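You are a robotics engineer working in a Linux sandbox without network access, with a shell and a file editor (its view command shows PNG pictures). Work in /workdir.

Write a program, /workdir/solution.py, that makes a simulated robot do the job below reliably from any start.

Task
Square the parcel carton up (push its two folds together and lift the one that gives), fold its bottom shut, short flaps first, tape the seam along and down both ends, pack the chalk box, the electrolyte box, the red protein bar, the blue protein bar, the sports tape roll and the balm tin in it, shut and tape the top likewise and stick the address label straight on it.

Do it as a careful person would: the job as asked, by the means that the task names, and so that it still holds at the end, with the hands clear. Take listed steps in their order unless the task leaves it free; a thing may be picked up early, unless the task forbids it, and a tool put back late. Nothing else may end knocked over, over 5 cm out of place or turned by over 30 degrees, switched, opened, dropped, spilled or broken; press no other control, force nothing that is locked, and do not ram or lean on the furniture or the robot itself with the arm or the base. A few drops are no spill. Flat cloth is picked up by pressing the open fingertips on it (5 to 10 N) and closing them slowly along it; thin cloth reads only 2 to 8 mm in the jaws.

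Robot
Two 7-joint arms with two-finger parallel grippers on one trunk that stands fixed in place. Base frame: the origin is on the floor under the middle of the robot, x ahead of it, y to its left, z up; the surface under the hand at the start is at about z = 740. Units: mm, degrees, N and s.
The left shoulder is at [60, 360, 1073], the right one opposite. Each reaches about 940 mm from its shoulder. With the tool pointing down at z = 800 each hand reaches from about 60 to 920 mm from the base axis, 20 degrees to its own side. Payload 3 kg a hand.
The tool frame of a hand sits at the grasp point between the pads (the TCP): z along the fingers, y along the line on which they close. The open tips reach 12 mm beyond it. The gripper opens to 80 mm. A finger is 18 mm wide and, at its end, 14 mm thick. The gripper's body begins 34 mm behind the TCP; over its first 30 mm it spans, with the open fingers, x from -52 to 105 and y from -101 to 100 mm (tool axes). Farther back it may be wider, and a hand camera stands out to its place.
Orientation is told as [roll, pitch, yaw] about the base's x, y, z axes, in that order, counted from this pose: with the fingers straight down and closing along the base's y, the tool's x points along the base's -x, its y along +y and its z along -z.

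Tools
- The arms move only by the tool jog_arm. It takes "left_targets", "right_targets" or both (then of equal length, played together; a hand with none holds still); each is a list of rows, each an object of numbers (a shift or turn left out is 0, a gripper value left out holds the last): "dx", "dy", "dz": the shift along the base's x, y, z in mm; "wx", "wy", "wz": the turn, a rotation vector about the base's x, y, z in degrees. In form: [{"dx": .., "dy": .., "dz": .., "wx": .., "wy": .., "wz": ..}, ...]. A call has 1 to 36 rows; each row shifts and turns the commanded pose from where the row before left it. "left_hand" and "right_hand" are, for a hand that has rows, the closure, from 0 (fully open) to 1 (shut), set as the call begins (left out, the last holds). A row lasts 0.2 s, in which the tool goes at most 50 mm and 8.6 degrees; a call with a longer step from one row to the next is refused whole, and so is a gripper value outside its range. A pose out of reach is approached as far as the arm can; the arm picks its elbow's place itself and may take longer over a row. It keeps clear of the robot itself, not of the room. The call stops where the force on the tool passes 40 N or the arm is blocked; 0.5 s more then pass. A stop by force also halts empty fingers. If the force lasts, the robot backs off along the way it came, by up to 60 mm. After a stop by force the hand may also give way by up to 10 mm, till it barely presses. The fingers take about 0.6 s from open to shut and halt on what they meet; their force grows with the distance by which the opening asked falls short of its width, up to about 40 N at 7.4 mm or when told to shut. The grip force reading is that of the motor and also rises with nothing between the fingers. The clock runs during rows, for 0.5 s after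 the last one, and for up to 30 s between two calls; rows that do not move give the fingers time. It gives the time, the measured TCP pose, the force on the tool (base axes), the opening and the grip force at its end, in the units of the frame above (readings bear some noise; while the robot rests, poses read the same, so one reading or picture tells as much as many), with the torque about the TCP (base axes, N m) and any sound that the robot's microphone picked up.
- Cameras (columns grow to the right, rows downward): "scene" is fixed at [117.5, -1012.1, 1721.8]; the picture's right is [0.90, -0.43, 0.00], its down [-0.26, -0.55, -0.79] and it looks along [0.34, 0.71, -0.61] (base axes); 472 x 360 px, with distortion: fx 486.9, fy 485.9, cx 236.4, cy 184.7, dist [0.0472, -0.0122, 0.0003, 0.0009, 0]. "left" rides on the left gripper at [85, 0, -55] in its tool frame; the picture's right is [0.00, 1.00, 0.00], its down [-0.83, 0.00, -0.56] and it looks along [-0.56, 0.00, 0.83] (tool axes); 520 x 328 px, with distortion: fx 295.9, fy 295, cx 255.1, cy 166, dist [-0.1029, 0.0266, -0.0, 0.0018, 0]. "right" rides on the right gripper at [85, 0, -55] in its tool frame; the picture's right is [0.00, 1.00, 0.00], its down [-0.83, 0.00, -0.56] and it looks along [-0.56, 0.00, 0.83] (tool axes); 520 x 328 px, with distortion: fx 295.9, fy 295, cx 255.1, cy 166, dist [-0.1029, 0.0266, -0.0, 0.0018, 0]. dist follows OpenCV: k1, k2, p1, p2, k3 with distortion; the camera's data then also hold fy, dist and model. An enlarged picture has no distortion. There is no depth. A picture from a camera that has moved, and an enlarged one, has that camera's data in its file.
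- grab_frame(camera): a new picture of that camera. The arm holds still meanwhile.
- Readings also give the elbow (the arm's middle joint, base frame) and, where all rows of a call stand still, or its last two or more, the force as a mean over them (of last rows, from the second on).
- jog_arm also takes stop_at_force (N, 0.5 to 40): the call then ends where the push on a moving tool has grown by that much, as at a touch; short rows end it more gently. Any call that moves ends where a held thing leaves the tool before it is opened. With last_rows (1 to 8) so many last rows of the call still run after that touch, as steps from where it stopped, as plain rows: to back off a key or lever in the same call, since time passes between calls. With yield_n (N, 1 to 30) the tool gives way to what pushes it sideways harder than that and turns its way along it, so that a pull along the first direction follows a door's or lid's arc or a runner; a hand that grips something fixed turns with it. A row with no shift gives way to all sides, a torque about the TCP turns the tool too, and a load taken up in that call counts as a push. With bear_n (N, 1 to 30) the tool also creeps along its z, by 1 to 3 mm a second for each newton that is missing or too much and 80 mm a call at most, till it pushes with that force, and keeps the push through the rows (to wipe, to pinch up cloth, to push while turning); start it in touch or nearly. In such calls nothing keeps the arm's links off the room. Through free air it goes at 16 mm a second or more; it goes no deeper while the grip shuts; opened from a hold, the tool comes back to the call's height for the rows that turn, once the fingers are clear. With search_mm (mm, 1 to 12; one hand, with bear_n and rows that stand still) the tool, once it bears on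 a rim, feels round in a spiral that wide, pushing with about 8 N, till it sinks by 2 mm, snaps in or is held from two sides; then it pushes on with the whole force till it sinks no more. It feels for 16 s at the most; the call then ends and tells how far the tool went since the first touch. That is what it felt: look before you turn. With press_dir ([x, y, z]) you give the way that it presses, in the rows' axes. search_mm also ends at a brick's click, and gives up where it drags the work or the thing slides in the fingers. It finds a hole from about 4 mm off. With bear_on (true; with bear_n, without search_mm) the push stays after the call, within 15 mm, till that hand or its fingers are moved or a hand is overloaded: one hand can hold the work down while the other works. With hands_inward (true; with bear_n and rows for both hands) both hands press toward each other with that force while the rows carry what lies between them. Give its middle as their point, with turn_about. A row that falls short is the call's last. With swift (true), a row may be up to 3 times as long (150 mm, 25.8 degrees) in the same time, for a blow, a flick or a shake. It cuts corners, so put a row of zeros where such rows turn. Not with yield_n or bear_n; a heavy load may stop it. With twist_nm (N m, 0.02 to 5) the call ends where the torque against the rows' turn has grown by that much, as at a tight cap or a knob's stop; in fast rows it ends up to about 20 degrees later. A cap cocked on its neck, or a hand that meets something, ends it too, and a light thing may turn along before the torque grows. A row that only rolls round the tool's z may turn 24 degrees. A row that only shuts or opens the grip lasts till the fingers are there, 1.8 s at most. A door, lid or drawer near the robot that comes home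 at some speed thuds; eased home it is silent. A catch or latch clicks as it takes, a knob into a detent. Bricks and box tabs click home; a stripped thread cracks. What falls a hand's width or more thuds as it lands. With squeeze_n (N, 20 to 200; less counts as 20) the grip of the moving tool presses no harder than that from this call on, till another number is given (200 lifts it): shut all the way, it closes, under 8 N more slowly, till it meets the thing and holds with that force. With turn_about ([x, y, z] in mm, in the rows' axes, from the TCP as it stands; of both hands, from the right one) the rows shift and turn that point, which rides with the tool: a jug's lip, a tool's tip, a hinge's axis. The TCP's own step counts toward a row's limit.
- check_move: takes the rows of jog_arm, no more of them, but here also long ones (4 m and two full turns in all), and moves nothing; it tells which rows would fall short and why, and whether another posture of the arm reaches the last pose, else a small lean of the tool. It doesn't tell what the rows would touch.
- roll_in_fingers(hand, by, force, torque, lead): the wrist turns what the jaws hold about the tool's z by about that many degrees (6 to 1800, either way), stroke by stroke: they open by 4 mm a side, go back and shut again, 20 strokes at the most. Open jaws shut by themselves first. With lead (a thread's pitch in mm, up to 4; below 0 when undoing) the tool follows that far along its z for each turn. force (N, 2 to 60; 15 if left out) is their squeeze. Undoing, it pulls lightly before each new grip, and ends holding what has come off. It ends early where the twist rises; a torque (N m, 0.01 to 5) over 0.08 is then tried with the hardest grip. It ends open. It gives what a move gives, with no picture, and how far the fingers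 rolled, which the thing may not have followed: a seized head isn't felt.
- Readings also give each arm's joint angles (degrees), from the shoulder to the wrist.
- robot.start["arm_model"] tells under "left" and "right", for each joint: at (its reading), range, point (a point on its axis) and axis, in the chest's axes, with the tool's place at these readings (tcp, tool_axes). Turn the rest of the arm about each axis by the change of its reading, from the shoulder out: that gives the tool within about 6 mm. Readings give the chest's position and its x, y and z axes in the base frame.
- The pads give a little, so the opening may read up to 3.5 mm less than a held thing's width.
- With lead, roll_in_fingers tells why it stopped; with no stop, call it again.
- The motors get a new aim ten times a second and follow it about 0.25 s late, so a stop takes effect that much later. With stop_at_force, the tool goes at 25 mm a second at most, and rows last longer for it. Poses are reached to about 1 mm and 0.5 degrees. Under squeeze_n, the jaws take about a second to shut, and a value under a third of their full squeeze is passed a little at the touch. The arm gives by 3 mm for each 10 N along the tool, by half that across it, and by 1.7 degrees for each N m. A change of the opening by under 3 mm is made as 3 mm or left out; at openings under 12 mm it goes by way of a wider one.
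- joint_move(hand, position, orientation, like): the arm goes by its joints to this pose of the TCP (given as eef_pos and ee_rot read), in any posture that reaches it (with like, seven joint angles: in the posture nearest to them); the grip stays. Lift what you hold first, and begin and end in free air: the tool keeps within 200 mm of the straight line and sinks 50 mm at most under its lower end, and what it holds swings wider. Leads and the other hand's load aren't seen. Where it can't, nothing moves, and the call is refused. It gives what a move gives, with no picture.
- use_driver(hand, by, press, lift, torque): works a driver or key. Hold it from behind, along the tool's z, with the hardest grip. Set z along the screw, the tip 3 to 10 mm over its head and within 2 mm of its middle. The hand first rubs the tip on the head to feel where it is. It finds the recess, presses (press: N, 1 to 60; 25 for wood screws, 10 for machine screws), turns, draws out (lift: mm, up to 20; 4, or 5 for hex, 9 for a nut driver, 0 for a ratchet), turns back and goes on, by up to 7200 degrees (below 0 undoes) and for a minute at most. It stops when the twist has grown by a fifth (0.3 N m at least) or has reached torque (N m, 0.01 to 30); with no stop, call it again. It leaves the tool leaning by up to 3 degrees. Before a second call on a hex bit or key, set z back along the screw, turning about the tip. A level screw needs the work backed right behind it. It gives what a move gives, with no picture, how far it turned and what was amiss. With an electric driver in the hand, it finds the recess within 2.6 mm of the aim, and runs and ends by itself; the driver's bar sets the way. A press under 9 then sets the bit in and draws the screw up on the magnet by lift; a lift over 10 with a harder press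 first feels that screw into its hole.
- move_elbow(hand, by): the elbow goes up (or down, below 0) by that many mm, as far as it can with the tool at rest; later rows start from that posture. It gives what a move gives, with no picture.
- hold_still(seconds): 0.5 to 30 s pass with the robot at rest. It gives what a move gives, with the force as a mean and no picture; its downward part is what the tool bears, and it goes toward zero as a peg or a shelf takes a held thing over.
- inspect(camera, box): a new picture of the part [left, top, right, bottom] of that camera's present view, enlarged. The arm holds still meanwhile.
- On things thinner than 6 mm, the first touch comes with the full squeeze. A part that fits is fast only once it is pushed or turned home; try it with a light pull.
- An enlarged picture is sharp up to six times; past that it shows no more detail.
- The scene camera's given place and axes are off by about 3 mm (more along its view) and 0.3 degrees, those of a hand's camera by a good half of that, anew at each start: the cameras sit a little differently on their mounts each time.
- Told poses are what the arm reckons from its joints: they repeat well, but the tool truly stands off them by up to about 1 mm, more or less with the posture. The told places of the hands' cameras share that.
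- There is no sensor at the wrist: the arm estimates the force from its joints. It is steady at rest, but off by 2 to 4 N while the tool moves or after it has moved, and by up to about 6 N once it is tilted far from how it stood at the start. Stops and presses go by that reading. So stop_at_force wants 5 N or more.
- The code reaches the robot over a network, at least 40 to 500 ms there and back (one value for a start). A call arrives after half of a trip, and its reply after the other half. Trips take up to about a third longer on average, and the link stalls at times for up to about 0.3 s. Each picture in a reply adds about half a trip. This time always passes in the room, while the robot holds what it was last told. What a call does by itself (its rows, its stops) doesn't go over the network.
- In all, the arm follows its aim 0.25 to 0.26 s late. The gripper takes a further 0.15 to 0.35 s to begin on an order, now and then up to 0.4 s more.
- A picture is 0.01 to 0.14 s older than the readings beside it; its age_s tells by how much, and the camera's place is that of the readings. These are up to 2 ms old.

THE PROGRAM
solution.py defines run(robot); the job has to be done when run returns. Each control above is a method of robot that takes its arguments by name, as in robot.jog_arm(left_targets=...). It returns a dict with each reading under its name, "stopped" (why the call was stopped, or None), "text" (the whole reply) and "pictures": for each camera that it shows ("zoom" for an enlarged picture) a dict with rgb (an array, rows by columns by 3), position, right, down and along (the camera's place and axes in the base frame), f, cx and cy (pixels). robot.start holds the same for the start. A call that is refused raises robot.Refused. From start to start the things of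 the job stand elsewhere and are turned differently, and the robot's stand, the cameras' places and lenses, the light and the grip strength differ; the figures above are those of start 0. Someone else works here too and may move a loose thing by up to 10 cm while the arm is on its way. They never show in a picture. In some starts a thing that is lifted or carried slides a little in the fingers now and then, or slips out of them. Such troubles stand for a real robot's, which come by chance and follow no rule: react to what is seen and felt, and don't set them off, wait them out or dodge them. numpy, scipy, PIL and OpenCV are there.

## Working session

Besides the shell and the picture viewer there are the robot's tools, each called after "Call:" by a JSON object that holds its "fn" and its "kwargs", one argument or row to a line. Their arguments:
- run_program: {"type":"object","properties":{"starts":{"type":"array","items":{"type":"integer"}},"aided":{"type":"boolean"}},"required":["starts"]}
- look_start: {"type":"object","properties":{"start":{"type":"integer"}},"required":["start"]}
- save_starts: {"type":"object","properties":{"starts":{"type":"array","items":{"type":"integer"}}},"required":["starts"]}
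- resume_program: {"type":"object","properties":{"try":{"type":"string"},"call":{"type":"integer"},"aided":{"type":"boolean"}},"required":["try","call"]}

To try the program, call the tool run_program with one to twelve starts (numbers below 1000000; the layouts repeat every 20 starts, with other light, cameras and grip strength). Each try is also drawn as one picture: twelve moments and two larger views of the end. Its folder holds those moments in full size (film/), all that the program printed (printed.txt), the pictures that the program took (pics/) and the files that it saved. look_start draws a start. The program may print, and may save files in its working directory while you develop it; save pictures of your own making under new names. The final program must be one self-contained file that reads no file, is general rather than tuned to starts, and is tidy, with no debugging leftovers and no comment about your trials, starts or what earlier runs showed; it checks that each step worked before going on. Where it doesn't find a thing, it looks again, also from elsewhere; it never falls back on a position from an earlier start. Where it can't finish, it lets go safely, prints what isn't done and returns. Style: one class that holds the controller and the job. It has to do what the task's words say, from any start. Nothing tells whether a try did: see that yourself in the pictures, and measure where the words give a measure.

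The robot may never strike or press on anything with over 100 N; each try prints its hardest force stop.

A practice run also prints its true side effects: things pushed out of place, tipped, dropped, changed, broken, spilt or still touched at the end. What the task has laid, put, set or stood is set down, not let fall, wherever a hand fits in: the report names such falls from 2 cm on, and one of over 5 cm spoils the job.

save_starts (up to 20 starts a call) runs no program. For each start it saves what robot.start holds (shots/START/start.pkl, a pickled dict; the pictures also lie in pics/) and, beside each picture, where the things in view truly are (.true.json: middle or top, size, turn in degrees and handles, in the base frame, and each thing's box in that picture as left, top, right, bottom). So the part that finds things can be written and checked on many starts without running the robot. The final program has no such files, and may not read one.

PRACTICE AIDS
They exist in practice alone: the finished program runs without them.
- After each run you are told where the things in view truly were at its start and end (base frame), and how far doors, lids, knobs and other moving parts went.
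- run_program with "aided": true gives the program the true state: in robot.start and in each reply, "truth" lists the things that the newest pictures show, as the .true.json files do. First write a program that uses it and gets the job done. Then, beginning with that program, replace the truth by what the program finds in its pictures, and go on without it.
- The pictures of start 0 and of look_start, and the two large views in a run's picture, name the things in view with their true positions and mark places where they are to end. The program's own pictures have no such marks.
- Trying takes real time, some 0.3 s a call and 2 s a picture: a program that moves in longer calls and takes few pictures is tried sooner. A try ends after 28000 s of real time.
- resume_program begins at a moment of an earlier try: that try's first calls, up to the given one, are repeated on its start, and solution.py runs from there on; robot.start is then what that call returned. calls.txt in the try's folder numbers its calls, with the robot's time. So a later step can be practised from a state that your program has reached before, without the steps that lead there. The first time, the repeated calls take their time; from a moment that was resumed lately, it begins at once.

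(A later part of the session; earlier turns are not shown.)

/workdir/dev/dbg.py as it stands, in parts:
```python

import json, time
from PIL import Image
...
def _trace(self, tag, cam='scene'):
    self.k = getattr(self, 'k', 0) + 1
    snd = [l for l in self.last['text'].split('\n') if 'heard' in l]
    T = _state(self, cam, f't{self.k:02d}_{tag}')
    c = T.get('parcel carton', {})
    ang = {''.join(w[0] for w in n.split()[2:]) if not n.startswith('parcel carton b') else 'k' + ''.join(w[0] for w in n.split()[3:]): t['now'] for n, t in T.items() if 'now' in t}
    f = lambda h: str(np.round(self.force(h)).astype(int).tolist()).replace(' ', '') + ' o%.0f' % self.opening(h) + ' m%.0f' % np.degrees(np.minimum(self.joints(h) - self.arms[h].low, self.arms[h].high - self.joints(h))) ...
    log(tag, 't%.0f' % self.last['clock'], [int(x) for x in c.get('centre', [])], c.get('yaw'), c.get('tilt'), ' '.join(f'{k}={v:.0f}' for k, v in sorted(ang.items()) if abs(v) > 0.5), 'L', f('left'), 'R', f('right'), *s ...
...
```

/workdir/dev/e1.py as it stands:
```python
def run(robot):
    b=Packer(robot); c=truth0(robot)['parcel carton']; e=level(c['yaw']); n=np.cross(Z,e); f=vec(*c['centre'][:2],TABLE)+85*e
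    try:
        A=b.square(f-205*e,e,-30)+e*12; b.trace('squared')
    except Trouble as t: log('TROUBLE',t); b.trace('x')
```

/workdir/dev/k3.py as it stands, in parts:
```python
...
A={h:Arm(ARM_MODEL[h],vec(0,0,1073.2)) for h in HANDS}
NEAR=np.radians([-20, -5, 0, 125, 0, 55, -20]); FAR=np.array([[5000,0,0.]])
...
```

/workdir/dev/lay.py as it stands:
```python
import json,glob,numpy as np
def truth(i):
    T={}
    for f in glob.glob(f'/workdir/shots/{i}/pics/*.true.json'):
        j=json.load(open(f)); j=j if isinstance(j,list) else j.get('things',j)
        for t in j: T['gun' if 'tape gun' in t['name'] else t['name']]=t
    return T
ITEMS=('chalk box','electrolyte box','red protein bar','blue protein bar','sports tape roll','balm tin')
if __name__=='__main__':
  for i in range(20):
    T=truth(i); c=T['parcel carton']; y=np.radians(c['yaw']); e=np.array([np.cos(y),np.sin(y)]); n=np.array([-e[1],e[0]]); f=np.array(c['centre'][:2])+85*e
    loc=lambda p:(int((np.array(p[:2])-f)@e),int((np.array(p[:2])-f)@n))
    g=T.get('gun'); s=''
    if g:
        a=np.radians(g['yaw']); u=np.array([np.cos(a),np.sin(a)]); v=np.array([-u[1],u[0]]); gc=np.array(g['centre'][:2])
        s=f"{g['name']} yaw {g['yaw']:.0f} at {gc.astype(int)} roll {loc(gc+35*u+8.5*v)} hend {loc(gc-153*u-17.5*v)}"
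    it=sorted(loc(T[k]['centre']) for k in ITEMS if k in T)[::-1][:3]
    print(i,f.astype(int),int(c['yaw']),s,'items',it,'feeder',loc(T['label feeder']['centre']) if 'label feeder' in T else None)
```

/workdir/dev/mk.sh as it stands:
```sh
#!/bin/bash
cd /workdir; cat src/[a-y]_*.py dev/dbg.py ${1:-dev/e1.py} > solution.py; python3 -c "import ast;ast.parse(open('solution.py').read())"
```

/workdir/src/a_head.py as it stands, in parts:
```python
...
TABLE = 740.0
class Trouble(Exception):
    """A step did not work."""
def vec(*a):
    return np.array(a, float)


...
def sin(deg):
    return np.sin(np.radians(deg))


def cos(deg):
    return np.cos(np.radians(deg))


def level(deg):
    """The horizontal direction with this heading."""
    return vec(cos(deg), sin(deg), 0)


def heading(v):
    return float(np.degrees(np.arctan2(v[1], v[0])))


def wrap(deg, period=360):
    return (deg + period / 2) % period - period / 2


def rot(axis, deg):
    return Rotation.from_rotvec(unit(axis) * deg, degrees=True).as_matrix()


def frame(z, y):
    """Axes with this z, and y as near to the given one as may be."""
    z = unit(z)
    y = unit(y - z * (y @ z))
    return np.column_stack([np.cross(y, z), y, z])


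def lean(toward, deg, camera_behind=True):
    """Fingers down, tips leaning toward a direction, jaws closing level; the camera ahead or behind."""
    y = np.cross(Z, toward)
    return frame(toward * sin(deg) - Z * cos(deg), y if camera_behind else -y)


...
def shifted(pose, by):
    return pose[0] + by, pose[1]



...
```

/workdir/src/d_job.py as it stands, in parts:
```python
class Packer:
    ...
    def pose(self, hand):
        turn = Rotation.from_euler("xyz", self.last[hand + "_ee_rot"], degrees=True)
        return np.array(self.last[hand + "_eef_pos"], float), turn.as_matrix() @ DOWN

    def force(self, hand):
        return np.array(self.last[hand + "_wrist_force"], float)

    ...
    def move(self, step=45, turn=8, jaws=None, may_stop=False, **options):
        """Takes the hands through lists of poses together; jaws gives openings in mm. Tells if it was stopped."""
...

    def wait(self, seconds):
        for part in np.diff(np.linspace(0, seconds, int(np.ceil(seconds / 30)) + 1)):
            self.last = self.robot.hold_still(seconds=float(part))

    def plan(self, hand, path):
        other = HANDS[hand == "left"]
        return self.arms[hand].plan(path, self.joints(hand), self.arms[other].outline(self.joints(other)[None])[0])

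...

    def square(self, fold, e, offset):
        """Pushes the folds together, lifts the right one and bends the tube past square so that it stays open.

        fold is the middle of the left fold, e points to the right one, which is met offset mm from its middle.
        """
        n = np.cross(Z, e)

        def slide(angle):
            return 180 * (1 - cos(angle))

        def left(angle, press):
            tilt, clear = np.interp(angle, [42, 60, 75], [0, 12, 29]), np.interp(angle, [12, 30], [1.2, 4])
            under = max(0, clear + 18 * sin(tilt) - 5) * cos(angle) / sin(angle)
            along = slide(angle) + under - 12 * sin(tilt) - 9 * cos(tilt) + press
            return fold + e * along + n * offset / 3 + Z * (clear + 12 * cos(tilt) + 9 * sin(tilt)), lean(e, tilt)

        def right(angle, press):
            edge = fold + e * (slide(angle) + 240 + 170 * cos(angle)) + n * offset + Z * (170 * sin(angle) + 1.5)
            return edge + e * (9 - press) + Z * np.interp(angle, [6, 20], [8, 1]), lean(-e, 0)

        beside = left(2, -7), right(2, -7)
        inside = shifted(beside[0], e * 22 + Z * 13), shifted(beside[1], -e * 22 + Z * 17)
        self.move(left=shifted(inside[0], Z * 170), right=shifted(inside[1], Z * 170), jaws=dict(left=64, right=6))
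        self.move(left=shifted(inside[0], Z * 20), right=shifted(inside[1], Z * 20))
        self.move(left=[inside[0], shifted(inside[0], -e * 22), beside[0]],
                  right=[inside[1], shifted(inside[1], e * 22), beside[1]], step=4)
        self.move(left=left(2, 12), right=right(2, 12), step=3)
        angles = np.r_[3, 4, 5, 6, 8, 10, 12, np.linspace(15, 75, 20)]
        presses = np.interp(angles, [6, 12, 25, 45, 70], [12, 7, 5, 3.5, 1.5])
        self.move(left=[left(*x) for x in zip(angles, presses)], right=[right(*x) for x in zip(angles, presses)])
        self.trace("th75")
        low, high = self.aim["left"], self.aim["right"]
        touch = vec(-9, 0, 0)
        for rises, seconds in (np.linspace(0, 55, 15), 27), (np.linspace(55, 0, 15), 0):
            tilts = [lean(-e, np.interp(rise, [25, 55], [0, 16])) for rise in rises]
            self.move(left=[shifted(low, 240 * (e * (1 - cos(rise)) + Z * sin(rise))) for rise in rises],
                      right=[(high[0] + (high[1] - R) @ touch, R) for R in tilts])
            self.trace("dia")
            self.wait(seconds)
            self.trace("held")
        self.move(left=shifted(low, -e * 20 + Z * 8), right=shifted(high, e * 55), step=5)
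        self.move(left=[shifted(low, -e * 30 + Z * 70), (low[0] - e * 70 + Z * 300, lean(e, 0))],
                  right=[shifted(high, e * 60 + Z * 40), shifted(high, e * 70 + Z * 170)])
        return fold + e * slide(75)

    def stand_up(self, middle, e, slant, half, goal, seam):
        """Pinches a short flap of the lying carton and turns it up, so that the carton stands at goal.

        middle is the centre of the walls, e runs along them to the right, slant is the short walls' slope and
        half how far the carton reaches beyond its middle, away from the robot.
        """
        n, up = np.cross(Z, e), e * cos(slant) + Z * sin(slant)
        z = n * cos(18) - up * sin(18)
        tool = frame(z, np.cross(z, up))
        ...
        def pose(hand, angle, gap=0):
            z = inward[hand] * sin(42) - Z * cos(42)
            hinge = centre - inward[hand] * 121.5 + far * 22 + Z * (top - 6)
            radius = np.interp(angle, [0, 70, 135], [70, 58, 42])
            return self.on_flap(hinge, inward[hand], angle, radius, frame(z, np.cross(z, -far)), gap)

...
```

Call:
{"fn": "run_program", "kwargs": {
  "starts": [14,1],
  "aided": true
}}

```text
start 14: the program ran to its end; ended at 59 s after 16 calls; force stops 0; side effects: none; picture: runs/053_start14/film.png
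truly, at the start (base frame, mm): parcel carton middle [491.0, 128.0, 742.0], turned -75.0 degrees; chalk box middle [382.0, 434.0, 757.0], turned 142.0 degrees; parcel carton inside top [448.0, 116.0, 828.0], turned -75.0 degrees; electrolyte box middle [708.0, 189.0, 753.0], turned -12.0 degrees; red protein bar middle [738.0, 461.0, 749.0], turned 39.0 degrees; blue protein bar middle [533.0, 369.0, 749.0], turned -64.0 degrees; sports tape roll middle [433.0, 574.0, 752.0], turned 76.0 degrees; balm tin middle [542.0, 520.0, 751.0], turned 114.0 degrees; address label middle [562.0, -397.0, 815.0], turned -70.0 degrees; parcel carton back top flap middle [627.0, -11.0, 752.0], turned to 0.0 degrees (shut 90.0, open 0.0); red tape gun middle [613.0, -200.0, 769.0], turned -5.0 degrees; parcel carton back wall middle [536.0, -36.0, 752.0], turned to 178.0 degrees (shut 90.0, open 0.0); parcel carton back bottom flap middle [446.0, -61.0, 752.0], turned to 0.0 degrees (shut 90.0, open 0.0); leaflet middle [914.0, 96.0, 873.0], turned -93.0 degrees; parcel carton front top flap middle [581.0, 153.0, 742.0], turned to 0.0 degrees (shut 90.0, open 0.0); parcel carton left top flap middle [568.0, 186.0, 749.0], turned to 0.0 degrees (shut 90.0, open 0.0)
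truly, at the end (base frame, mm): parcel carton middle [524.0, 3.0, 742.0], turned -76.0 degrees; chalk box middle [382.0, 434.0, 757.0], turned 142.0 degrees; electrolyte box middle [708.0, 189.0, 753.0], turned -12.0 degrees; red protein bar middle [738.0, 461.0, 749.0], turned 39.0 degrees; blue protein bar middle [533.0, 369.0, 749.0], turned -64.0 degrees; sports tape roll middle [433.0, 574.0, 752.0], turned 76.0 degrees; balm tin middle [542.0, 520.0, 751.0], turned 114.0 degrees; address label middle [562.0, -397.0, 815.0], turned -70.0 degrees; parcel carton back wall middle [543.0, -71.0, 897.0], turned to 116.8 degrees (shut 90.0, open 0.0); parcel carton back bottom flap middle [453.0, -94.0, 897.0], turned to 0.0 degrees (shut 90.0, open 0.0); parcel carton left wall middle [504.0, 84.0, 820.0], turned to 63.2 degrees (shut 90.0, open 0.0); parcel carton right wall middle [564.0, -152.0, 819.0], turned to 63.2 degrees (shut 90.0, open 0.0); parcel carton left bottom flap middle [417.0, 61.0, 820.0], turned to 0.0 degrees (shut 90.0, open 0.0); parcel carton back top flap middle [634.0, -48.0, 897.0], turned to 0.0 degrees (shut 90.0, open 0.0); parcel carton right bottom flap middle [477.0, -174.0, 819.0], turned to -0.0 degrees (shut 90.0, open 0.0); parcel carton left top flap middle [591.0, 106.0, 820.0], turned to 0.0 degrees (shut 90.0, open 0.0)
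truly, parts that move: parcel carton back top flap turns from 90 (shut) to 0 (open) degrees: 0 at the start, 0 to 0 on the way, 0 at the end; parcel carton back wall turns from 90 (shut) to 0 (open) degrees: 178 at the start, 47.5 to 178 on the way, 116.8 at the end; parcel carton back bottom flap turns from 90 (shut) to 0 (open) degrees: 0 at the start, 0 to 0 on the way, 0 at the end; parcel carton front top flap turns from 90 (shut) to 0 (open) degrees: 0 at the start, 0 to 0 on the way, 0 at the end; parcel carton left top flap turns from 90 (shut) to 0 (open) degrees: 0 at the start, 0 to 0 on the way, 0 at the end; parcel carton left wall turns from 90 (shut) to 0 (open) degrees: 2 at the start, 2 to 132.5 on the way, 63.2 at the end; parcel carton left bottom flap turns from 90 (shut) to 0 (open) degrees: 0 at the start, 0 to 0 on the way, 0 at the end; parcel carton front bottom flap turns from 90 (shut) to 0 (open) degrees: 0 at the start, 0 to 0.2 on the way, 0.2 at the end

start 1: the program ran to its end; ended at 52 s after 12 calls; force stops 1, the hardest at 40 N; side effects: starter left is still touched; starter left bottom is still touched; picture: runs/053_start1/film.png
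truly, at the start (base frame, mm): parcel carton middle [546.0, 3.0, 742.0], turned -90.0 degrees; chalk box middle [511.0, 180.0, 757.0], turned -9.0 degrees; parcel carton inside top [501.0, 3.0, 828.0], turned -90.0 degrees; electrolyte box middle [708.0, 193.0, 753.0], turned 92.0 degrees; red protein bar middle [404.0, 189.0, 749.0], turned 68.0 degrees; blue protein bar middle [753.0, 55.0, 749.0], turned 24.0 degrees; sports tape roll middle [513.0, 303.0, 752.0], turned 113.0 degrees; balm tin middle [510.0, 398.0, 751.0], turned 117.0 degrees; parcel carton back top flap middle [639.0, -167.0, 752.0], turned to 0.0 degrees (shut 90.0, open 0.0); parcel carton back wall middle [545.0, -167.0, 752.0], turned to 178.0 degrees (shut 90.0, open 0.0); parcel carton back bottom flap middle [451.0, -166.0, 752.0], turned to 0.0 degrees (shut 90.0, open 0.0); red tape gun middle [530.0, -363.0, 769.0], turned -13.0 degrees; parcel carton front top flap middle [639.0, 3.0, 742.0], turned to 0.0 degrees (shut 90.0, open 0.0); parcel carton left top flap middle [636.0, 38.0, 749.0], turned to 0.0 degrees (shut 90.0, open 0.0); parcel carton left wall middle [546.0, 38.0, 749.0], turned to 2.0 degrees (shut 90.0, open 0.0); parcel carton front bottom flap middle [452.0, 3.0, 742.0], turned to 0.0 degrees (shut 90.0, open 0.0)
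truly, at the end (base frame, mm): parcel carton middle [552.0, -33.0, 756.0], turned -91.0 degrees; chalk box middle [511.0, 180.0, 757.0], turned -9.0 degrees; parcel carton inside top [507.0, -22.0, 842.0], turned -91.0 degrees; electrolyte box middle [708.0, 193.0, 753.0], turned 92.0 degrees; red protein bar middle [404.0, 189.0, 749.0], turned 68.0 degrees; blue protein bar middle [753.0, 55.0, 749.0], turned 24.0 degrees; sports tape roll middle [513.0, 303.0, 752.0], turned 113.0 degrees; balm tin middle [510.0, 398.0, 751.0], turned 117.0 degrees; address label middle [661.0, -542.0, 815.0], turned -101.0 degrees; parcel carton left wall middle [553.0, 3.0, 759.0], turned to 2.0 degrees (shut 90.0, open 0.0); parcel carton left bottom flap middle [463.0, 4.0, 758.0], turned to 0.4 degrees (shut 90.0, open 0.0); parcel carton front bottom flap middle [458.0, -31.0, 756.0], turned to -0.1 degrees (shut 90.0, open 0.0); parcel carton left top flap middle [642.0, 1.0, 759.0], turned to -0.1 degrees (shut 90.0, open 0.0); parcel carton front top flap middle [646.0, -35.0, 756.0], turned to 0.3 degrees (shut 90.0, open 0.0); parcel carton right wall middle [548.0, -236.0, 783.0], turned to 2.0 degrees (shut 90.0, open 0.0); parcel carton right bottom flap middle [458.0, -235.0, 783.0], turned to -0.1 degrees (shut 90.0, open 0.0)
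truly, parts that move: parcel carton back top flap turns from 90 (shut) to 0 (open) degrees: 0 at the start, 0 to 0.1 on the way, 0.1 at the end; parcel carton back wall turns from 90 (shut) to 0 (open) degrees: 178 at the start, 103.3 to 178 on the way, 178 at the end; parcel carton back bottom flap turns from 90 (shut) to 0 (open) degrees: 0 at the start, 0 to 0.1 on the way, 0.1 at the end; parcel carton front top flap turns from 90 (shut) to 0 (open) degrees: 0 at the start, 0 to 1.1 on the way, 0.3 at the end; parcel carton left top flap turns from 90 (shut) to 0 (open) degrees: 0 at the start, -0.1 to 0 on the way, -0.1 at the end; parcel carton left wall turns from 90 (shut) to 0 (open) degrees: 2 at the start, 2 to 76.7 on the way, 2 at the end; parcel carton front bottom flap turns from 90 (shut) to 0 (open) degrees: 0 at the start, -0.1 to 0 on the way, -0.1 at the end; parcel carton left bottom flap turns from 90 (shut) to 0 (open) degrees: 0 at the start, 0 to 0.4 on the way, 0.4 at the end
```

```bash
cd /workdir && for r in $(ls -d runs/*/ | sort -V | tail -2); do echo $r; cat $r/log.txt; done
```

```text
runs/053_start1/
th75 t16 [545, -135, 744] -90.0 1 ftf=1 kw=103 lw=77 L [0,2,4] o64 m38 R [-1,-2,-1] o6 m29
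dia t20 [550, -40, 742] -92.0 0 kw=160 lw=20 L [1,-1,4] o64 m58 R [0,1,1] o6 m29
held t48 [550, -40, 742] -92.0 0 kw=160 lw=20 L [1,-1,3] o64 m58 R [0,1,1] o6 m29
TROUBLE stopped in row 15 (left hand): the force on the tool passed its limit at 40 N (the readings are from after the stop); the commanded pose is now the measured one
x t52 [552, -33, 756] -91.0 7 kw=178 lw=2 L [1,0,8] o64 m40 R [-1,0,0] o6 m29
runs/053_start14/
th75 t17 [525, 1, 748] -75.0 3 kw=103 lw=77 L [-3,17,-3] o64 m22 R [4,-8,25] o6 m40
dia t21 [539, -52, 841] -75.0 57 kw=48 lw=132 L [-1,2,-1] o64 m35 R [1,-7,25] o6 m40
held t49 [539, -49, 843] -75.0 58 kw=48 lw=132 L [0,2,-1] o64 m35 R [2,-6,22] o6 m40
dia t53 [526, 1, 747] -75.0 3 kw=102 lw=78 L [-3,14,0] o64 m22 R [3,-7,26] o6 m40
held t53 [526, 1, 747] -75.0 3 kw=102 lw=78 L [-3,14,0] o64 m22 R [3,-7,26] o6 m40
squared t58 [524, 3, 742] -76.0 0 kw=117 lw=63 L [0,1,-3] o64 m35 R [2,1,1] o6 m49
```

```bash
cd /workdir && python3 - <<'EOF'
s=open('/workdir/src/d_job.py').read()
i=s.index('    def square('); j=s.index('    def stand_up(')
s=s[:i]+'''    def square(self, fold, e, offset):
        """Pushes the folds together, lifts the right one and bends the tube past square so that it stays open.

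        fold is the middle of the left fold, e points to the right one, which is met offset mm from its middle.
        """
        n = np.cross(Z, e)

        def slide(angle):
            return 180 * (1 - cos(min(angle, 75)))

        def left(angle, press):
            tilt = np.interp(angle, [42, 60, 75, 88], [0, 12, 29, 39])
            clear = np.interp(angle, [12, 30, 75, 88], [1.2, 4, 4, 14])
            under = max(0, clear + 18 * sin(tilt) - 5) * cos(angle) / sin(angle)
            along = slide(angle) + under - 12 * sin(tilt) - 9 * cos(tilt) + press
            return fold + e * along + n * offset / 3 + Z * (clear + 12 * cos(tilt) + 9 * sin(tilt)), lean(e, tilt)

        def right(angle, press):
            edge = fold + e * (slide(angle) + 240 + 170 * cos(angle)) + n * offset + Z * (170 * sin(angle) + 1.5)
            return edge + e * (9 - press) + Z * 8, lean(-e, 0)

        def above(angle, press):
            return fold + e * (slide(75) + 85 + 170 * cos(angle)) + Z * (19.3 + 170 * sin(angle) - press), lean(e, 0)

        beside = left(2, -7), right(2, -7)
        inside = shifted(beside[0], e * 22 + Z * 13), shifted(beside[1], -e * 22 + Z * 17)
        self.move(left=shifted(inside[0], Z * 170), right=shifted(inside[1], Z * 170), jaws=dict(left=64, right=6))
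        self.move(left=shifted(inside[0], Z * 20), right=shifted(inside[1], Z * 20))
        self.move(left=[inside[0], shifted(inside[0], -e * 22), beside[0]],
                  right=[inside[1], shifted(inside[1], e * 22), beside[1]], step=4)
        self.move(left=left(2, 13), right=right(2, 13), step=3)
        angles = np.r_[3, 4, 5, 6, 8, 10, 12, np.linspace(15, 75, 20)]
        presses = np.interp(angles, [6, 12, 25, 45], [13, 6, 3, 1.5])
        self.move(left=[left(*x) for x in zip(angles, presses)], right=[right(*x) for x in zip(angles, presses)])
        self.trace("th75")
        self.bear("right", 12)
        self.trace("borne")
        sunk = self.aim["right"][0] - right(75, 1.5)[0]
        angles = np.linspace(77, 88, 5)
        self.move(left=[left(a, 0) for a in angles], right=[shifted(right(a, 0), sunk - Z) for a in angles])
        self.trace("th88")
        self.move(left=[shifted(left(88, -45), Z * 20), shifted(left(88, -50), Z * 190), above(88, -50), above(88, -8)])
        self.move(left=above(88, 4), step=2)
        self.trace("on top")
        self.move(right=[shifted(self.aim["right"], e * 15 + Z * 15), shifted(right(88, -70), Z * 130)], step=25)
        self.trace("right off")
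        angles = np.linspace(88, 132, 12)
        arc = [above(*x) for x in zip(angles, np.interp(angles, [100, 120], [4, 1]))]
        self.move(left=arc, step=8)
        self.trace("th132")
        self.wait(27)
        self.move(left=arc[::-1] + [above(86, -10), above(86, -110)], step=25)
        return fold + e * slide(75)

'''+s[j:]
s=s.replace('''    def wait(self, seconds):''','''    def bear(self, hand, newtons, **options):
        """Lets the tool creep along its fingers till it pushes with that force."""
        self.move(**{hand: [self.aim[hand]] * 3}, bear_n=newtons, **options)
        self.aim[hand] = self.pose(hand)

    def wait(self, seconds):''')
open('/workdir/src/d_job.py','w').write(s)
EOF
sed -i 's/^    snd = \[l for l/    if VERBOSE: log("      ", *[str(self.pose(h)[0].round(1)) for h in HANDS])\n    snd = [l for l/; s/^import json, time/import json, time\nVERBOSE = False/' dev/dbg.py
sed -i 's/^def run(robot):/VERBOSE=True\ndef run(robot):/' dev/e1.py
dev/mk.sh
```

```text
(no output)
```

Call:
{"fn": "run_program", "kwargs": {
  "starts": [14,1],
  "aided": true
}}

```text
start 14: the program ran to its end; ended at 66 s after 20 calls; force stops 0; side effects: none; picture: runs/054_start14/film.png
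truly, at the start (base frame, mm): parcel carton middle [491.0, 128.0, 742.0], turned -75.0 degrees; chalk box middle [382.0, 434.0, 757.0], turned 142.0 degrees; parcel carton inside top [448.0, 116.0, 828.0], turned -75.0 degrees; electrolyte box middle [708.0, 189.0, 753.0], turned -12.0 degrees; red protein bar middle [738.0, 461.0, 749.0], turned 39.0 degrees; blue protein bar middle [533.0, 369.0, 749.0], turned -64.0 degrees; sports tape roll middle [433.0, 574.0, 752.0], turned 76.0 degrees; balm tin middle [542.0, 520.0, 751.0], turned 114.0 degrees; address label middle [562.0, -397.0, 815.0], turned -70.0 degrees; parcel carton back top flap middle [627.0, -11.0, 752.0], turned to 0.0 degrees (shut 90.0, open 0.0); red tape gun middle [613.0, -200.0, 769.0], turned -5.0 degrees; parcel carton back wall middle [536.0, -36.0, 752.0], turned to 178.0 degrees (shut 90.0, open 0.0); parcel carton back bottom flap middle [446.0, -61.0, 752.0], turned to 0.0 degrees (shut 90.0, open 0.0); leaflet middle [914.0, 96.0, 873.0], turned -93.0 degrees; parcel carton front top flap middle [581.0, 153.0, 742.0], turned to 0.0 degrees (shut 90.0, open 0.0); parcel carton left top flap middle [568.0, 186.0, 749.0], turned to 0.0 degrees (shut 90.0, open 0.0)
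truly, at the end (base frame, mm): parcel carton middle [525.0, -3.0, 742.0], turned -75.0 degrees; chalk box middle [382.0, 434.0, 757.0], turned 142.0 degrees; electrolyte box middle [708.0, 189.0, 753.0], turned -12.0 degrees; red protein bar middle [738.0, 461.0, 749.0], turned 39.0 degrees; blue protein bar middle [533.0, 369.0, 749.0], turned -64.0 degrees; sports tape roll middle [433.0, 574.0, 752.0], turned 76.0 degrees; balm tin middle [542.0, 520.0, 751.0], turned 114.0 degrees; parcel carton back wall middle [527.0, -9.0, 915.0], turned to 92.1 degrees (shut 90.0, open 0.0); parcel carton back bottom flap middle [436.0, -33.0, 915.0], turned to 0.1 degrees (shut 90.0, open 0.0); parcel carton back top flap middle [617.0, 15.0, 915.0], turned to 0.1 degrees (shut 90.0, open 0.0); parcel carton left wall middle [495.0, 111.0, 829.0], turned to 87.9 degrees (shut 90.0, open 0.0); parcel carton right wall middle [557.0, -124.0, 829.0], turned to 87.9 degrees (shut 90.0, open 0.0); parcel carton right bottom flap middle [470.0, -147.0, 828.0], turned to 0.0 degrees (shut 90.0, open 0.0); parcel carton left bottom flap middle [408.0, 88.0, 829.0], turned to -0.0 degrees (shut 90.0, open 0.0); parcel carton left top flap middle [582.0, 134.0, 829.0], turned to -0.0 degrees (shut 90.0, open 0.0); parcel carton right top flap middle [644.0, -101.0, 828.0], turned to 0.0 degrees (shut 90.0, open 0.0)
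truly, parts that move: parcel carton back top flap turns from 90 (shut) to 0 (open) degrees: 0 at the start, 0 to 0.1 on the way, 0.1 at the end; parcel carton back wall turns from 90 (shut) to 0 (open) degrees: 178 at the start, 47.5 to 178 on the way, 92.1 at the end; parcel carton back bottom flap turns from 90 (shut) to 0 (open) degrees: 0 at the start, 0 to 0.1 on the way, 0.1 at the end; parcel carton front top flap turns from 90 (shut) to 0 (open) degrees: 0 at the start, 0 to 0 on the way, 0 at the end; parcel carton left top flap turns from 90 (shut) to 0 (open) degrees: 0 at the start, 0 to 0 on the way, -0 at the end; parcel carton left wall turns from 90 (shut) to 0 (open) degrees: 2 at the start, 2 to 132.5 on the way, 87.9 at the end; parcel carton left bottom flap turns from 90 (shut) to 0 (open) degrees: 0 at the start, 0 to 0 on the way, -0 at the end; parcel carton front bottom flap turns from 90 (shut) to 0 (open) degrees: 0 at the start, 0 to 0.1 on the way, 0.1 at the end

start 1: the program ran to its end; ended at 22 s after 12 calls; force stops 1, the hardest at 52 N; side effects: none; picture: runs/054_start1/film.png
truly, at the start (base frame, mm): parcel carton middle [546.0, 3.0, 742.0], turned -90.0 degrees; chalk box middle [511.0, 180.0, 757.0], turned -9.0 degrees; parcel carton inside top [501.0, 3.0, 828.0], turned -90.0 degrees; electrolyte box middle [708.0, 193.0, 753.0], turned 92.0 degrees; red protein bar middle [404.0, 189.0, 749.0], turned 68.0 degrees; blue protein bar middle [753.0, 55.0, 749.0], turned 24.0 degrees; sports tape roll middle [513.0, 303.0, 752.0], turned 113.0 degrees; balm tin middle [510.0, 398.0, 751.0], turned 117.0 degrees; parcel carton back top flap middle [639.0, -167.0, 752.0], turned to 0.0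 degrees (shut 90.0, open 0.0); parcel carton back wall middle [545.0, -167.0, 752.0], turned to 178.0 degrees (shut 90.0, open 0.0); parcel carton back bottom flap middle [451.0, -166.0, 752.0], turned to 0.0 degrees (shut 90.0, open 0.0); red tape gun middle [530.0, -363.0, 769.0], turned -13.0 degrees; parcel carton front top flap middle [639.0, 3.0, 742.0], turned to 0.0 degrees (shut 90.0, open 0.0); parcel carton left top flap middle [636.0, 38.0, 749.0], turned to 0.0 degrees (shut 90.0, open 0.0); parcel carton left wall middle [546.0, 38.0, 749.0], turned to 2.0 degrees (shut 90.0, open 0.0); parcel carton front bottom flap middle [452.0, 3.0, 742.0], turned to 0.0 degrees (shut 90.0, open 0.0)
truly, at the end (base frame, mm): parcel carton middle [553.0, -15.0, 765.0], turned -91.0 degrees; chalk box middle [509.0, 196.0, 757.0], turned 5.0 degrees; parcel carton inside top [508.0, -32.0, 850.0], turned -91.0 degrees; electrolyte box middle [708.0, 193.0, 753.0], turned 92.0 degrees; red protein bar middle [404.0, 189.0, 749.0], turned 68.0 degrees; blue protein bar middle [753.0, 55.0, 749.0], turned 24.0 degrees; sports tape roll middle [513.0, 303.0, 752.0], turned 113.0 degrees; balm tin middle [510.0, 398.0, 751.0], turned 117.0 degrees; parcel carton back wall middle [551.0, -179.0, 817.0], turned to 152.4 degrees (shut 90.0, open 0.0); parcel carton back bottom flap middle [457.0, -178.0, 817.0], turned to 0.2 degrees (shut 90.0, open 0.0); parcel carton left wall middle [553.0, 21.0, 816.0], turned to 27.6 degrees (shut 90.0, open 0.0); parcel carton right wall middle [550.0, -216.0, 766.0], turned to 27.6 degrees (shut 90.0, open 0.0); parcel carton right bottom flap middle [460.0, -214.0, 766.0], turned to 0.0 degrees (shut 90.0, open 0.0); parcel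 carton left bottom flap middle [463.0, 22.0, 816.0], turned to 0.2 degrees (shut 90.0, open 0.0); red tape gun middle [529.0, -364.0, 769.0], turned -13.0 degrees; parcel carton back top flap middle [645.0, -180.0, 817.0], turned to 0.2 degrees (shut 90.0, open 0.0)
truly, parts that move: parcel carton back top flap turns from 90 (shut) to 0 (open) degrees: 0 at the start, 0 to 0.2 on the way, 0.2 at the end; parcel carton back wall turns from 90 (shut) to 0 (open) degrees: 178 at the start, 85.1 to 178 on the way, 152.4 at the end; parcel carton back bottom flap turns from 90 (shut) to 0 (open) degrees: 0 at the start, 0 to 0.2 on the way, 0.2 at the end; parcel carton front top flap turns from 90 (shut) to 0 (open) degrees: 0 at the start, 0 to 1 on the way, 1 at the end; parcel carton left top flap turns from 90 (shut) to 0 (open) degrees: 0 at the start, 0 to 0.2 on the way, 0.2 at the end; parcel carton left wall turns from 90 (shut) to 0 (open) degrees: 2 at the start, 2 to 94.9 on the way, 27.6 at the end; parcel carton front bottom flap turns from 90 (shut) to 0 (open) degrees: 0 at the start, 0 to 0 on the way, 0 at the end; parcel carton left bottom flap turns from 90 (shut) to 0 (open) degrees: 0 at the start, 0 to 0.2 on the way, 0.2 at the end
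```

```bash
cd /workdir && for r in $(ls -d runs/*/ | sort -V | tail -2); do echo $r; cat $r/log.txt; done
```

```text
runs/054_start1/
       [536.3  -0.  759.2] [ 515.4 -302.5  913.3]
th75 t16 [545, -135, 747] -91.0 2 kw=100 lw=80 L [0,2,1] o64 m38 R [-1,-1,0] o6 m29
       [5.359e+02 6.000e-01 7.589e+02] [ 515.6 -302.5  903.8]
borne t18 [545, -135, 747] -91.0 2 ftf=1 kw=100 lw=80 L [0,2,2] o64 m38 R [-1,0,3] o6 m29
       [535.8   4.  768.6] [ 515.2 -264.7  907.6]
th88 t19 [543, -133, 753] -91.0 5 ftf=1 kw=85 lw=95 L [0,0,2] o64 m35 R [0,-2,0] o6 m30
TROUBLE stopped in row 10 (left hand): the force on the tool passed its limit at 52 N (the readings are from after the stop); the commanded pose is now the measured one
       [542.   -8.7 967. ] [ 514.9 -266.4  908.6]
x t22 [553, -28, 798] -91.0 28 kw=148 lw=32 rw=32 L [2,-1,2] o64 m51 R [-1,0,-1] o6 m30
runs/054_start14/
       [480.8 124.9 758.4] [ 543.3 -175.   919.7]
th75 t17 [525, -2, 748] -75.0 3 kw=102 lw=78 L [-1,9,-4] o64 m22 R [3,-4,14] o6 m40
       [480.7 124.4 758.3] [ 543.2 -175.   919.8]
borne t18 [525, -2, 748] -75.0 3 kw=102 lw=78 L [-1,8,-4] o64 m22 R [3,-4,13] o6 m40
       [480.1 124.7 769.3] [ 533.1 -138.5  925.5]
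th88 t20 [525, -3, 754] -75.0 6 kw=86 lw=94 L [0,2,-4] o64 m16 R [1,-2,16] o6 m42
       [516.8  25.1 929.3] [ 533.4 -138.9  925.6]
on top t26 [525, -2, 742] -75.0 0 kw=92 lw=88 L [0,3,8] o64 m52 R [1,-3,17] o6 m42
       [516.7  24.4 929.2] [ 547.1 -206.1 1044.2]
right off t28 [525, -2, 742] -75.0 0 kw=92 lw=88 L [1,0,8] o64 m52 R [1,0,3] o6 m46
       [485.3 141.4 884.6] [ 547.2 -205.8 1043.7]
th132 t34 [524, -2, 742] -75.0 0 kw=48 lw=132 L [1,2,0] o64 m33 R [1,0,2] o6 m46
       [ 518.2   20.8 1038.5] [ 547.5 -205.9 1043.6]
squared t66 [525, -3, 742] -75.0 0 kw=92 lw=88 L [0,2,-2] o64 m58 R [0,-2,0] o6 m46
```

```bash
cd /workdir && python3 - <<'EOF'
s=open('/workdir/src/d_job.py').read()
i=s.index('    def bear('); j=s.index('    def wait(')
s=s[:i]+'''    def bear(self, hand, newtons, reach):
        """Lets the tool creep along its fingers, by reach mm at most, till it pushes with that force."""
        start, along = self.aim[hand][0], self.aim[hand][1][:, 2]
        while -self.force(hand) @ along < 0.7 * newtons:
            before = self.pose(hand)[0]
            self.move(**{hand: [self.aim[hand]] * 6}, bear_n=newtons)
            self.aim[hand] = self.pose(hand)
            if (self.aim[hand][0] - start) @ along > reach:
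                raise Trouble("there is nothing under the hand to press on")
            if np.linalg.norm(self.aim[hand][0] - before) < 0.5:
                break

'''+s[j:]
s=s.replace('self.bear("right", 12)','self.bear("right", 13, 75)')
s=s.replace("self.move(left=[shifted(left(88, -45), Z * 20), shifted(left(88, -50), Z * 190), above(88, -50), above(88, -8)])",
"self.move(left=[left(88, -20), shifted(left(88, -40), Z * 15)], step=10)\n        self.move(left=[shifted(left(88, -50), Z * 190), above(88, -50), above(88, -8)])")
s=s.replace("self.move(left=above(88, 4), step=2)","self.move(left=above(88, 5), step=2)").replace("[100, 120], [4, 1]","[100, 120], [5, 1]")
open('/workdir/src/d_job.py','w').write(s)
EOF
dev/mk.sh
```

```text
(no output)
```

Call:
{"fn": "run_program", "kwargs": {
  "starts": [1,7],
  "aided": true
}}

```text
start 1: the program ran to its end; ended at 18 s after 8 calls; force stops 1, the hardest at 40 N; side effects: starter left is still touched; starter right is still touched; picture: runs/055_start1/film.png
truly, at the start (base frame, mm): parcel carton middle [546.0, 3.0, 742.0], turned -90.0 degrees; chalk box middle [511.0, 180.0, 757.0], turned -9.0 degrees; parcel carton inside top [501.0, 3.0, 828.0], turned -90.0 degrees; electrolyte box middle [708.0, 193.0, 753.0], turned 92.0 degrees; red protein bar middle [404.0, 189.0, 749.0], turned 68.0 degrees; blue protein bar middle [753.0, 55.0, 749.0], turned 24.0 degrees; sports tape roll middle [513.0, 303.0, 752.0], turned 113.0 degrees; balm tin middle [510.0, 398.0, 751.0], turned 117.0 degrees; parcel carton back top flap middle [639.0, -167.0, 752.0], turned to 0.0 degrees (shut 90.0, open 0.0); parcel carton back wall middle [545.0, -167.0, 752.0], turned to 178.0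 degrees (shut 90.0, open 0.0); parcel carton back bottom flap middle [451.0, -166.0, 752.0], turned to 0.0 degrees (shut 90.0, open 0.0); red tape gun middle [530.0, -363.0, 769.0], turned -13.0 degrees; parcel carton front top flap middle [639.0, 3.0, 742.0], turned to 0.0 degrees (shut 90.0, open 0.0); parcel carton left top flap middle [636.0, 38.0, 749.0], turned to 0.0 degrees (shut 90.0, open 0.0); parcel carton left wall middle [546.0, 38.0, 749.0], turned to 2.0 degrees (shut 90.0, open 0.0); parcel carton front bottom flap middle [452.0, 3.0, 742.0], turned to 0.0 degrees (shut 90.0, open 0.0)
truly, at the end (base frame, mm): parcel carton middle [545.0, -134.0, 748.0], turned -91.0 degrees; chalk box middle [511.0, 180.0, 757.0], turned -9.0 degrees; electrolyte box middle [708.0, 193.0, 753.0], turned 92.0 degrees; red protein bar middle [404.0, 189.0, 749.0], turned 68.0 degrees; blue protein bar middle [753.0, 55.0, 749.0], turned 24.0 degrees; sports tape roll middle [513.0, 303.0, 752.0], turned 113.0 degrees; balm tin middle [510.0, 398.0, 751.0], turned 117.0 degrees; parcel carton left wall middle [547.0, -31.0, 838.0], turned to 80.0 degrees (shut 90.0, open 0.0); parcel carton right wall middle [544.0, -274.0, 827.0], turned to 80.0 degrees (shut 90.0, open 0.0); parcel carton right bottom flap middle [454.0, -273.0, 828.0], turned to -0.0 degrees (shut 90.0, open 0.0); parcel carton left bottom flap middle [457.0, -30.0, 839.0], turned to 0.0 degrees (shut 90.0, open 0.0); parcel carton left top flap middle [637.0, -32.0, 837.0], turned to 0.0 degrees (shut 90.0, open 0.0); parcel carton back wall middle [546.0, -171.0, 917.0], turned to 100.0 degrees (shut 90.0, open 0.0); parcel carton right top flap middle [634.0, -275.0, 826.0], turned to -0.0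 degrees (shut 90.0, open 0.0); parcel carton back bottom flap middle [452.0, -170.0, 918.0], turned to 0.0 degrees (shut 90.0, open 0.0); red tape gun middle [530.0, -365.0, 769.0], turned -13.0 degrees
truly, parts that move: parcel carton back top flap turns from 90 (shut) to 0 (open) degrees: 0 at the start, 0 to 0 on the way, 0 at the end; parcel carton back wall turns from 90 (shut) to 0 (open) degrees: 178 at the start, 99.7 to 178 on the way, 100 at the end; parcel carton back bottom flap turns from 90 (shut) to 0 (open) degrees: 0 at the start, 0 to 0 on the way, 0 at the end; parcel carton front top flap turns from 90 (shut) to 0 (open) degrees: 0 at the start, 0 to 0.5 on the way, 0.5 at the end; parcel carton left top flap turns from 90 (shut) to 0 (open) degrees: 0 at the start, 0 to 0 on the way, 0 at the end; parcel carton left wall turns from 90 (shut) to 0 (open) degrees: 2 at the start, 2 to 80.3 on the way, 80 at the end; parcel carton front bottom flap turns from 90 (shut) to 0 (open) degrees: 0 at the start, 0 to 0 on the way, -0 at the end; parcel carton left bottom flap turns from 90 (shut) to 0 (open) degrees: 0 at the start, 0 to 0 on the way, 0 at the end

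start 7: the program ran to its end; ended at 67 s after 21 calls; force stops 0; side effects: none; picture: runs/055_start7/film.png
truly, at the start (base frame, mm): parcel carton middle [456.0, 113.0, 742.0], turned -87.0 degrees; chalk box middle [623.0, 224.0, 757.0], turned 122.0 degrees; parcel carton inside top [411.0, 110.0, 828.0], turned -87.0 degrees; electrolyte box middle [390.0, 329.0, 753.0], turned 46.0 degrees; red protein bar middle [302.0, 433.0, 749.0], turned 143.0 degrees; blue protein bar middle [395.0, 511.0, 749.0], turned -84.0 degrees; sports tape roll middle [633.0, 379.0, 752.0], turned -94.0 degrees; balm tin middle [520.0, 412.0, 751.0], turned -19.0 degrees; address label middle [458.0, -406.0, 815.0], turned -94.0 degrees; parcel carton back top flap middle [558.0, -52.0, 752.0], turned to 0.0 degrees (shut 90.0, open 0.0); parcel carton back wall middle [465.0, -57.0, 752.0], turned to 178.0 degrees (shut 90.0, open 0.0); parcel carton front top flap middle [549.0, 118.0, 742.0], turned to 0.0 degrees (shut 90.0, open 0.0); parcel carton back bottom flap middle [371.0, -62.0, 752.0], turned to 0.0 degrees (shut 90.0, open 0.0); parcel carton left top flap middle [544.0, 152.0, 749.0], turned to 0.0 degrees (shut 90.0, open 0.0); parcel carton left wall middle [454.0, 148.0, 749.0], turned to 2.0 degrees (shut 90.0, open 0.0); parcel carton front bottom flap middle [362.0, 107.0, 742.0], turned to 0.0 degrees (shut 90.0, open 0.0)
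truly, at the end (base frame, mm): parcel carton middle [461.0, 76.0, 742.0], turned -88.0 degrees; chalk box middle [623.0, 224.0, 757.0], turned 122.0 degrees; parcel carton inside top [416.0, 75.0, 828.0], turned -88.0 degrees; electrolyte box middle [390.0, 329.0, 753.0], turned 46.0 degrees; red protein bar middle [302.0, 433.0, 749.0], turned 143.0 degrees; blue protein bar middle [395.0, 511.0, 749.0], turned -84.0 degrees; sports tape roll middle [633.0, 379.0, 752.0], turned -94.0 degrees; balm tin middle [520.0, 412.0, 751.0], turned -19.0 degrees; address label middle [458.0, -406.0, 815.0], turned -94.0 degrees; parcel carton back wall middle [465.0, -69.0, 834.0], turned to 148.7 degrees (shut 90.0, open 0.0); parcel carton back bottom flap middle [371.0, -72.0, 834.0], turned to 0.1 degrees (shut 90.0, open 0.0); parcel carton back top flap middle [559.0, -66.0, 834.0], turned to 0.1 degrees (shut 90.0, open 0.0); parcel carton left wall middle [459.0, 125.0, 790.0], turned to 31.3 degrees (shut 90.0, open 0.0); parcel carton right wall middle [467.0, -117.0, 786.0], turned to 31.3 degrees (shut 90.0, open 0.0); red tape gun middle [474.0, -246.0, 769.0], turned -1.0 degrees; parcel carton right bottom flap middle [377.0, -120.0, 786.0], turned to -0.0 degrees (shut 90.0, open 0.0)
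truly, parts that move: parcel carton back top flap turns from 90 (shut) to 0 (open) degrees: 0 at the start, 0 to 0.1 on the way, 0.1 at the end; parcel carton back wall turns from 90 (shut) to 0 (open) degrees: 178 at the start, 89.4 to 178 on the way, 148.7 at the end; parcel carton front top flap turns from 90 (shut) to 0 (open) degrees: 0 at the start, 0 to 0.4 on the way, 0.4 at the end; parcel carton back bottom flap turns from 90 (shut) to 0 (open) degrees: 0 at the start, 0 to 0.1 on the way, 0.1 at the end; parcel carton left top flap turns from 90 (shut) to 0 (open) degrees: 0 at the start, 0 to 0 on the way, 0 at the end; parcel carton left wall turns from 90 (shut) to 0 (open) degrees: 2 at the start, 2 to 90.6 on the way, 31.3 at the end; parcel carton front bottom flap turns from 90 (shut) to 0 (open) degrees: 0 at the start, 0 to 0.1 on the way, 0.1 at the end; parcel carton left bottom flap turns from 90 (shut) to 0 (open) degrees: 0 at the start, 0 to 0 on the way, 0 at the end
```

```bash
cd /workdir && for r in $(ls -d runs/*/ | sort -V | tail -2); do echo $r; cat $r/log.txt; done
```

```text
runs/055_start1/
       [5.361e+02 4.000e-01 7.591e+02] [ 515.4 -302.   913.4]
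th75 t16 [546, -134, 748] -90.0 3 kw=100 lw=80 L [0,2,2] o64 m38 R [-1,-2,-1] o6 m29
TROUBLE stopped in row 4 (right hand): the force on the tool passed its limit at 40 N (the readings are from after the stop); the commanded pose is now the measured one
       [535.8   0.8 758.6] [ 516.  -302.5  903. ]
x t18 [545, -134, 747] -91.0 3 kw=100 lw=80 L [0,1,2] o64 m38 R [-1,-1,1] o6 m29
runs/055_start7/
       [445.7 109.6 758.4] [ 441.8 -192.2  914.1]
th75 t16 [461, -25, 747] -88.0 2 kw=100 lw=80 L [0,0,-2] o64 m25 R [1,-1,0] o6 m21
       [445.4 109.6 758.4] [ 442.5 -192.8  903.7]
borne t19 [462, -24, 747] -87.0 2 kw=100 lw=80 L [0,1,-2] o64 m25 R [0,-3,11] o6 m21
       [445.5 113.6 769.8] [ 440.6 -156.2  908.2]
th88 t20 [462, -24, 742] -87.0 0 kw=89 lw=91 L [0,1,-2] o64 m24 R [-1,-3,10] o6 m24
       [461.5   9.5 924.6] [ 439.8 -156.2  904. ]
on top t27 [461, 76, 742] -88.0 0 kw=149 lw=31 L [0,0,-1] o64 m40 R [-1,1,2] o6 m24
       [461.4   9.3 924.5] [ 442.9 -226.7 1044.6]
right off t29 [461, 76, 742] -88.0 0 kw=149 lw=31 L [0,1,-2] o64 m40 R [0,-1,1] o6 m27
       [454.7 129.  884.3] [ 443.1 -226.5 1044.5]
th132 t35 [461, 76, 742] -88.0 0 kw=149 lw=31 L [0,-1,-1] o64 m29 R [-1,0,1] o6 m27
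       [ 461.     2.8 1039.3] [ 443.  -226.7 1044.4]
squared t66 [461, 76, 742] -88.0 0 kw=149 lw=31 L [0,0,-3] o64 m51 R [-2,0,0] o6 m27
```

```bash
cd /workdir
cat > /tmp/k6.py <<'EOF'
import sys; sys.path.insert(0,'dev')
from k3 import *
from lay import truth
def path(middle,e,H,half,goal,seam,cam,yaw,along):
    n=np.cross(Z,e); z=rot(Z,yaw)@n; tool=frame(z,Z*cam); grip=middle*vec(1,1,0)+e*along-n*112+Z*(TABLE+H-1.75)
    swivel=wrap(seam-heading(-e)); poses=[(grip-z*70+Z*170,tool),(grip-z*70,tool),(grip,tool)]
    for k in np.linspace(0,1,7):
        Q=rot(Z,swivel*k*k)@rot(-e,90*k); height=5+20*(1-k)+half*sin(90*k)+H/2*cos(90*k)
        centre=(middle+(goal-middle)*k)*vec(1,1,0)+Z*(TABLE+height); poses.append((centre+Q@(grip-middle),Q@tool))
    return poses+[shifted(poses[-1],Z*50)]
for i in range(20):
    c=truth(i)['parcel carton']; e=level(c['yaw']); f=vec(*c['centre'][:2],TABLE)+85*e; A0=f-205*e+133*e
    mid=A0+e*(120+85*cos(46))+Z*64; goal=vec(np.clip(f[0],470,580),np.clip(f[1],-90,0),TABLE)
    res=[]
    for h,yaw in (('left',-17),('right',17),('left',0),('right',0)):
        for cam in (1,-1):
            res.append(A[h].plan(path(mid,e,128,136,goal,115,cam,yaw,35),NEAR,FAR)[0])
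    print(i,f[:2].round(),c['yaw'],np.round(res).astype(int),flush=True)
EOF
python3 /tmp/k6.py
```

```text
0 [536.  23.] -73.0 [  49   12  -45 -267   48   17 -221  -26]
1 [546. -82.] -90.0 [  41   19 -219 -222   50   21 -145 -149]
2 [638. -20.] -90.0 [  29   11 -173 -366   41   14 -126   11]
3 [615. -64.] -81.0 [  36   17   -4 -240   42   20 -238   -9]
4 [488. -20.] -90.0 [  35   11 -139 -140   48   20  -59  -57]
5 [611. -55.] -96.0 [  24   13 -224 -224   37   16 -130    4]
6 [438. -20.] -90.0 [ 34   8 -65 -65  47  22 -49 -52]
7 [460.  28.] -87.0 [  29    1 -132 -132   43   18  -56  -56]
8 [622. -46.] -117.0 [-242 -233  -51   12   16    6 -125   24]
9 [438.  30.] -90.0 [ 26  -1 -73 -75  35  18 -44 -12]
10 [588. -70.] -90.0 [  37   16 -165 -272   44   17 -179  -24]
11 [ 511. -137.] -77.0 [  42   29 -136 -120   22   19 -216 -208]
12 [601. -47.] -81.0 [  35   16  -25 -268   45   20 -213   -9]
13 [398. -26.] -85.0 [  40   10  -83 -109   50   25  -50  -50]
14 [513.  46.] -75.0 [  40   11 -113 -340   55   18 -201  -18]
15 [596. -98.] -58.0 [  -3   -3   19  -49  -42  -40   10 -105]
16 [488. -20.] -90.0 [  35   11 -139 -140   48   20  -59  -57]
17 [533.  14.] -93.0 [  28    9 -169 -144   39   15  -54    3]
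18 [542.  56.] -83.0 [  32   11 -258 -247   45   16 -101    5]
19 [547.  29.] -79.0 [  36   11 -121 -333   55   16 -138    1]
```

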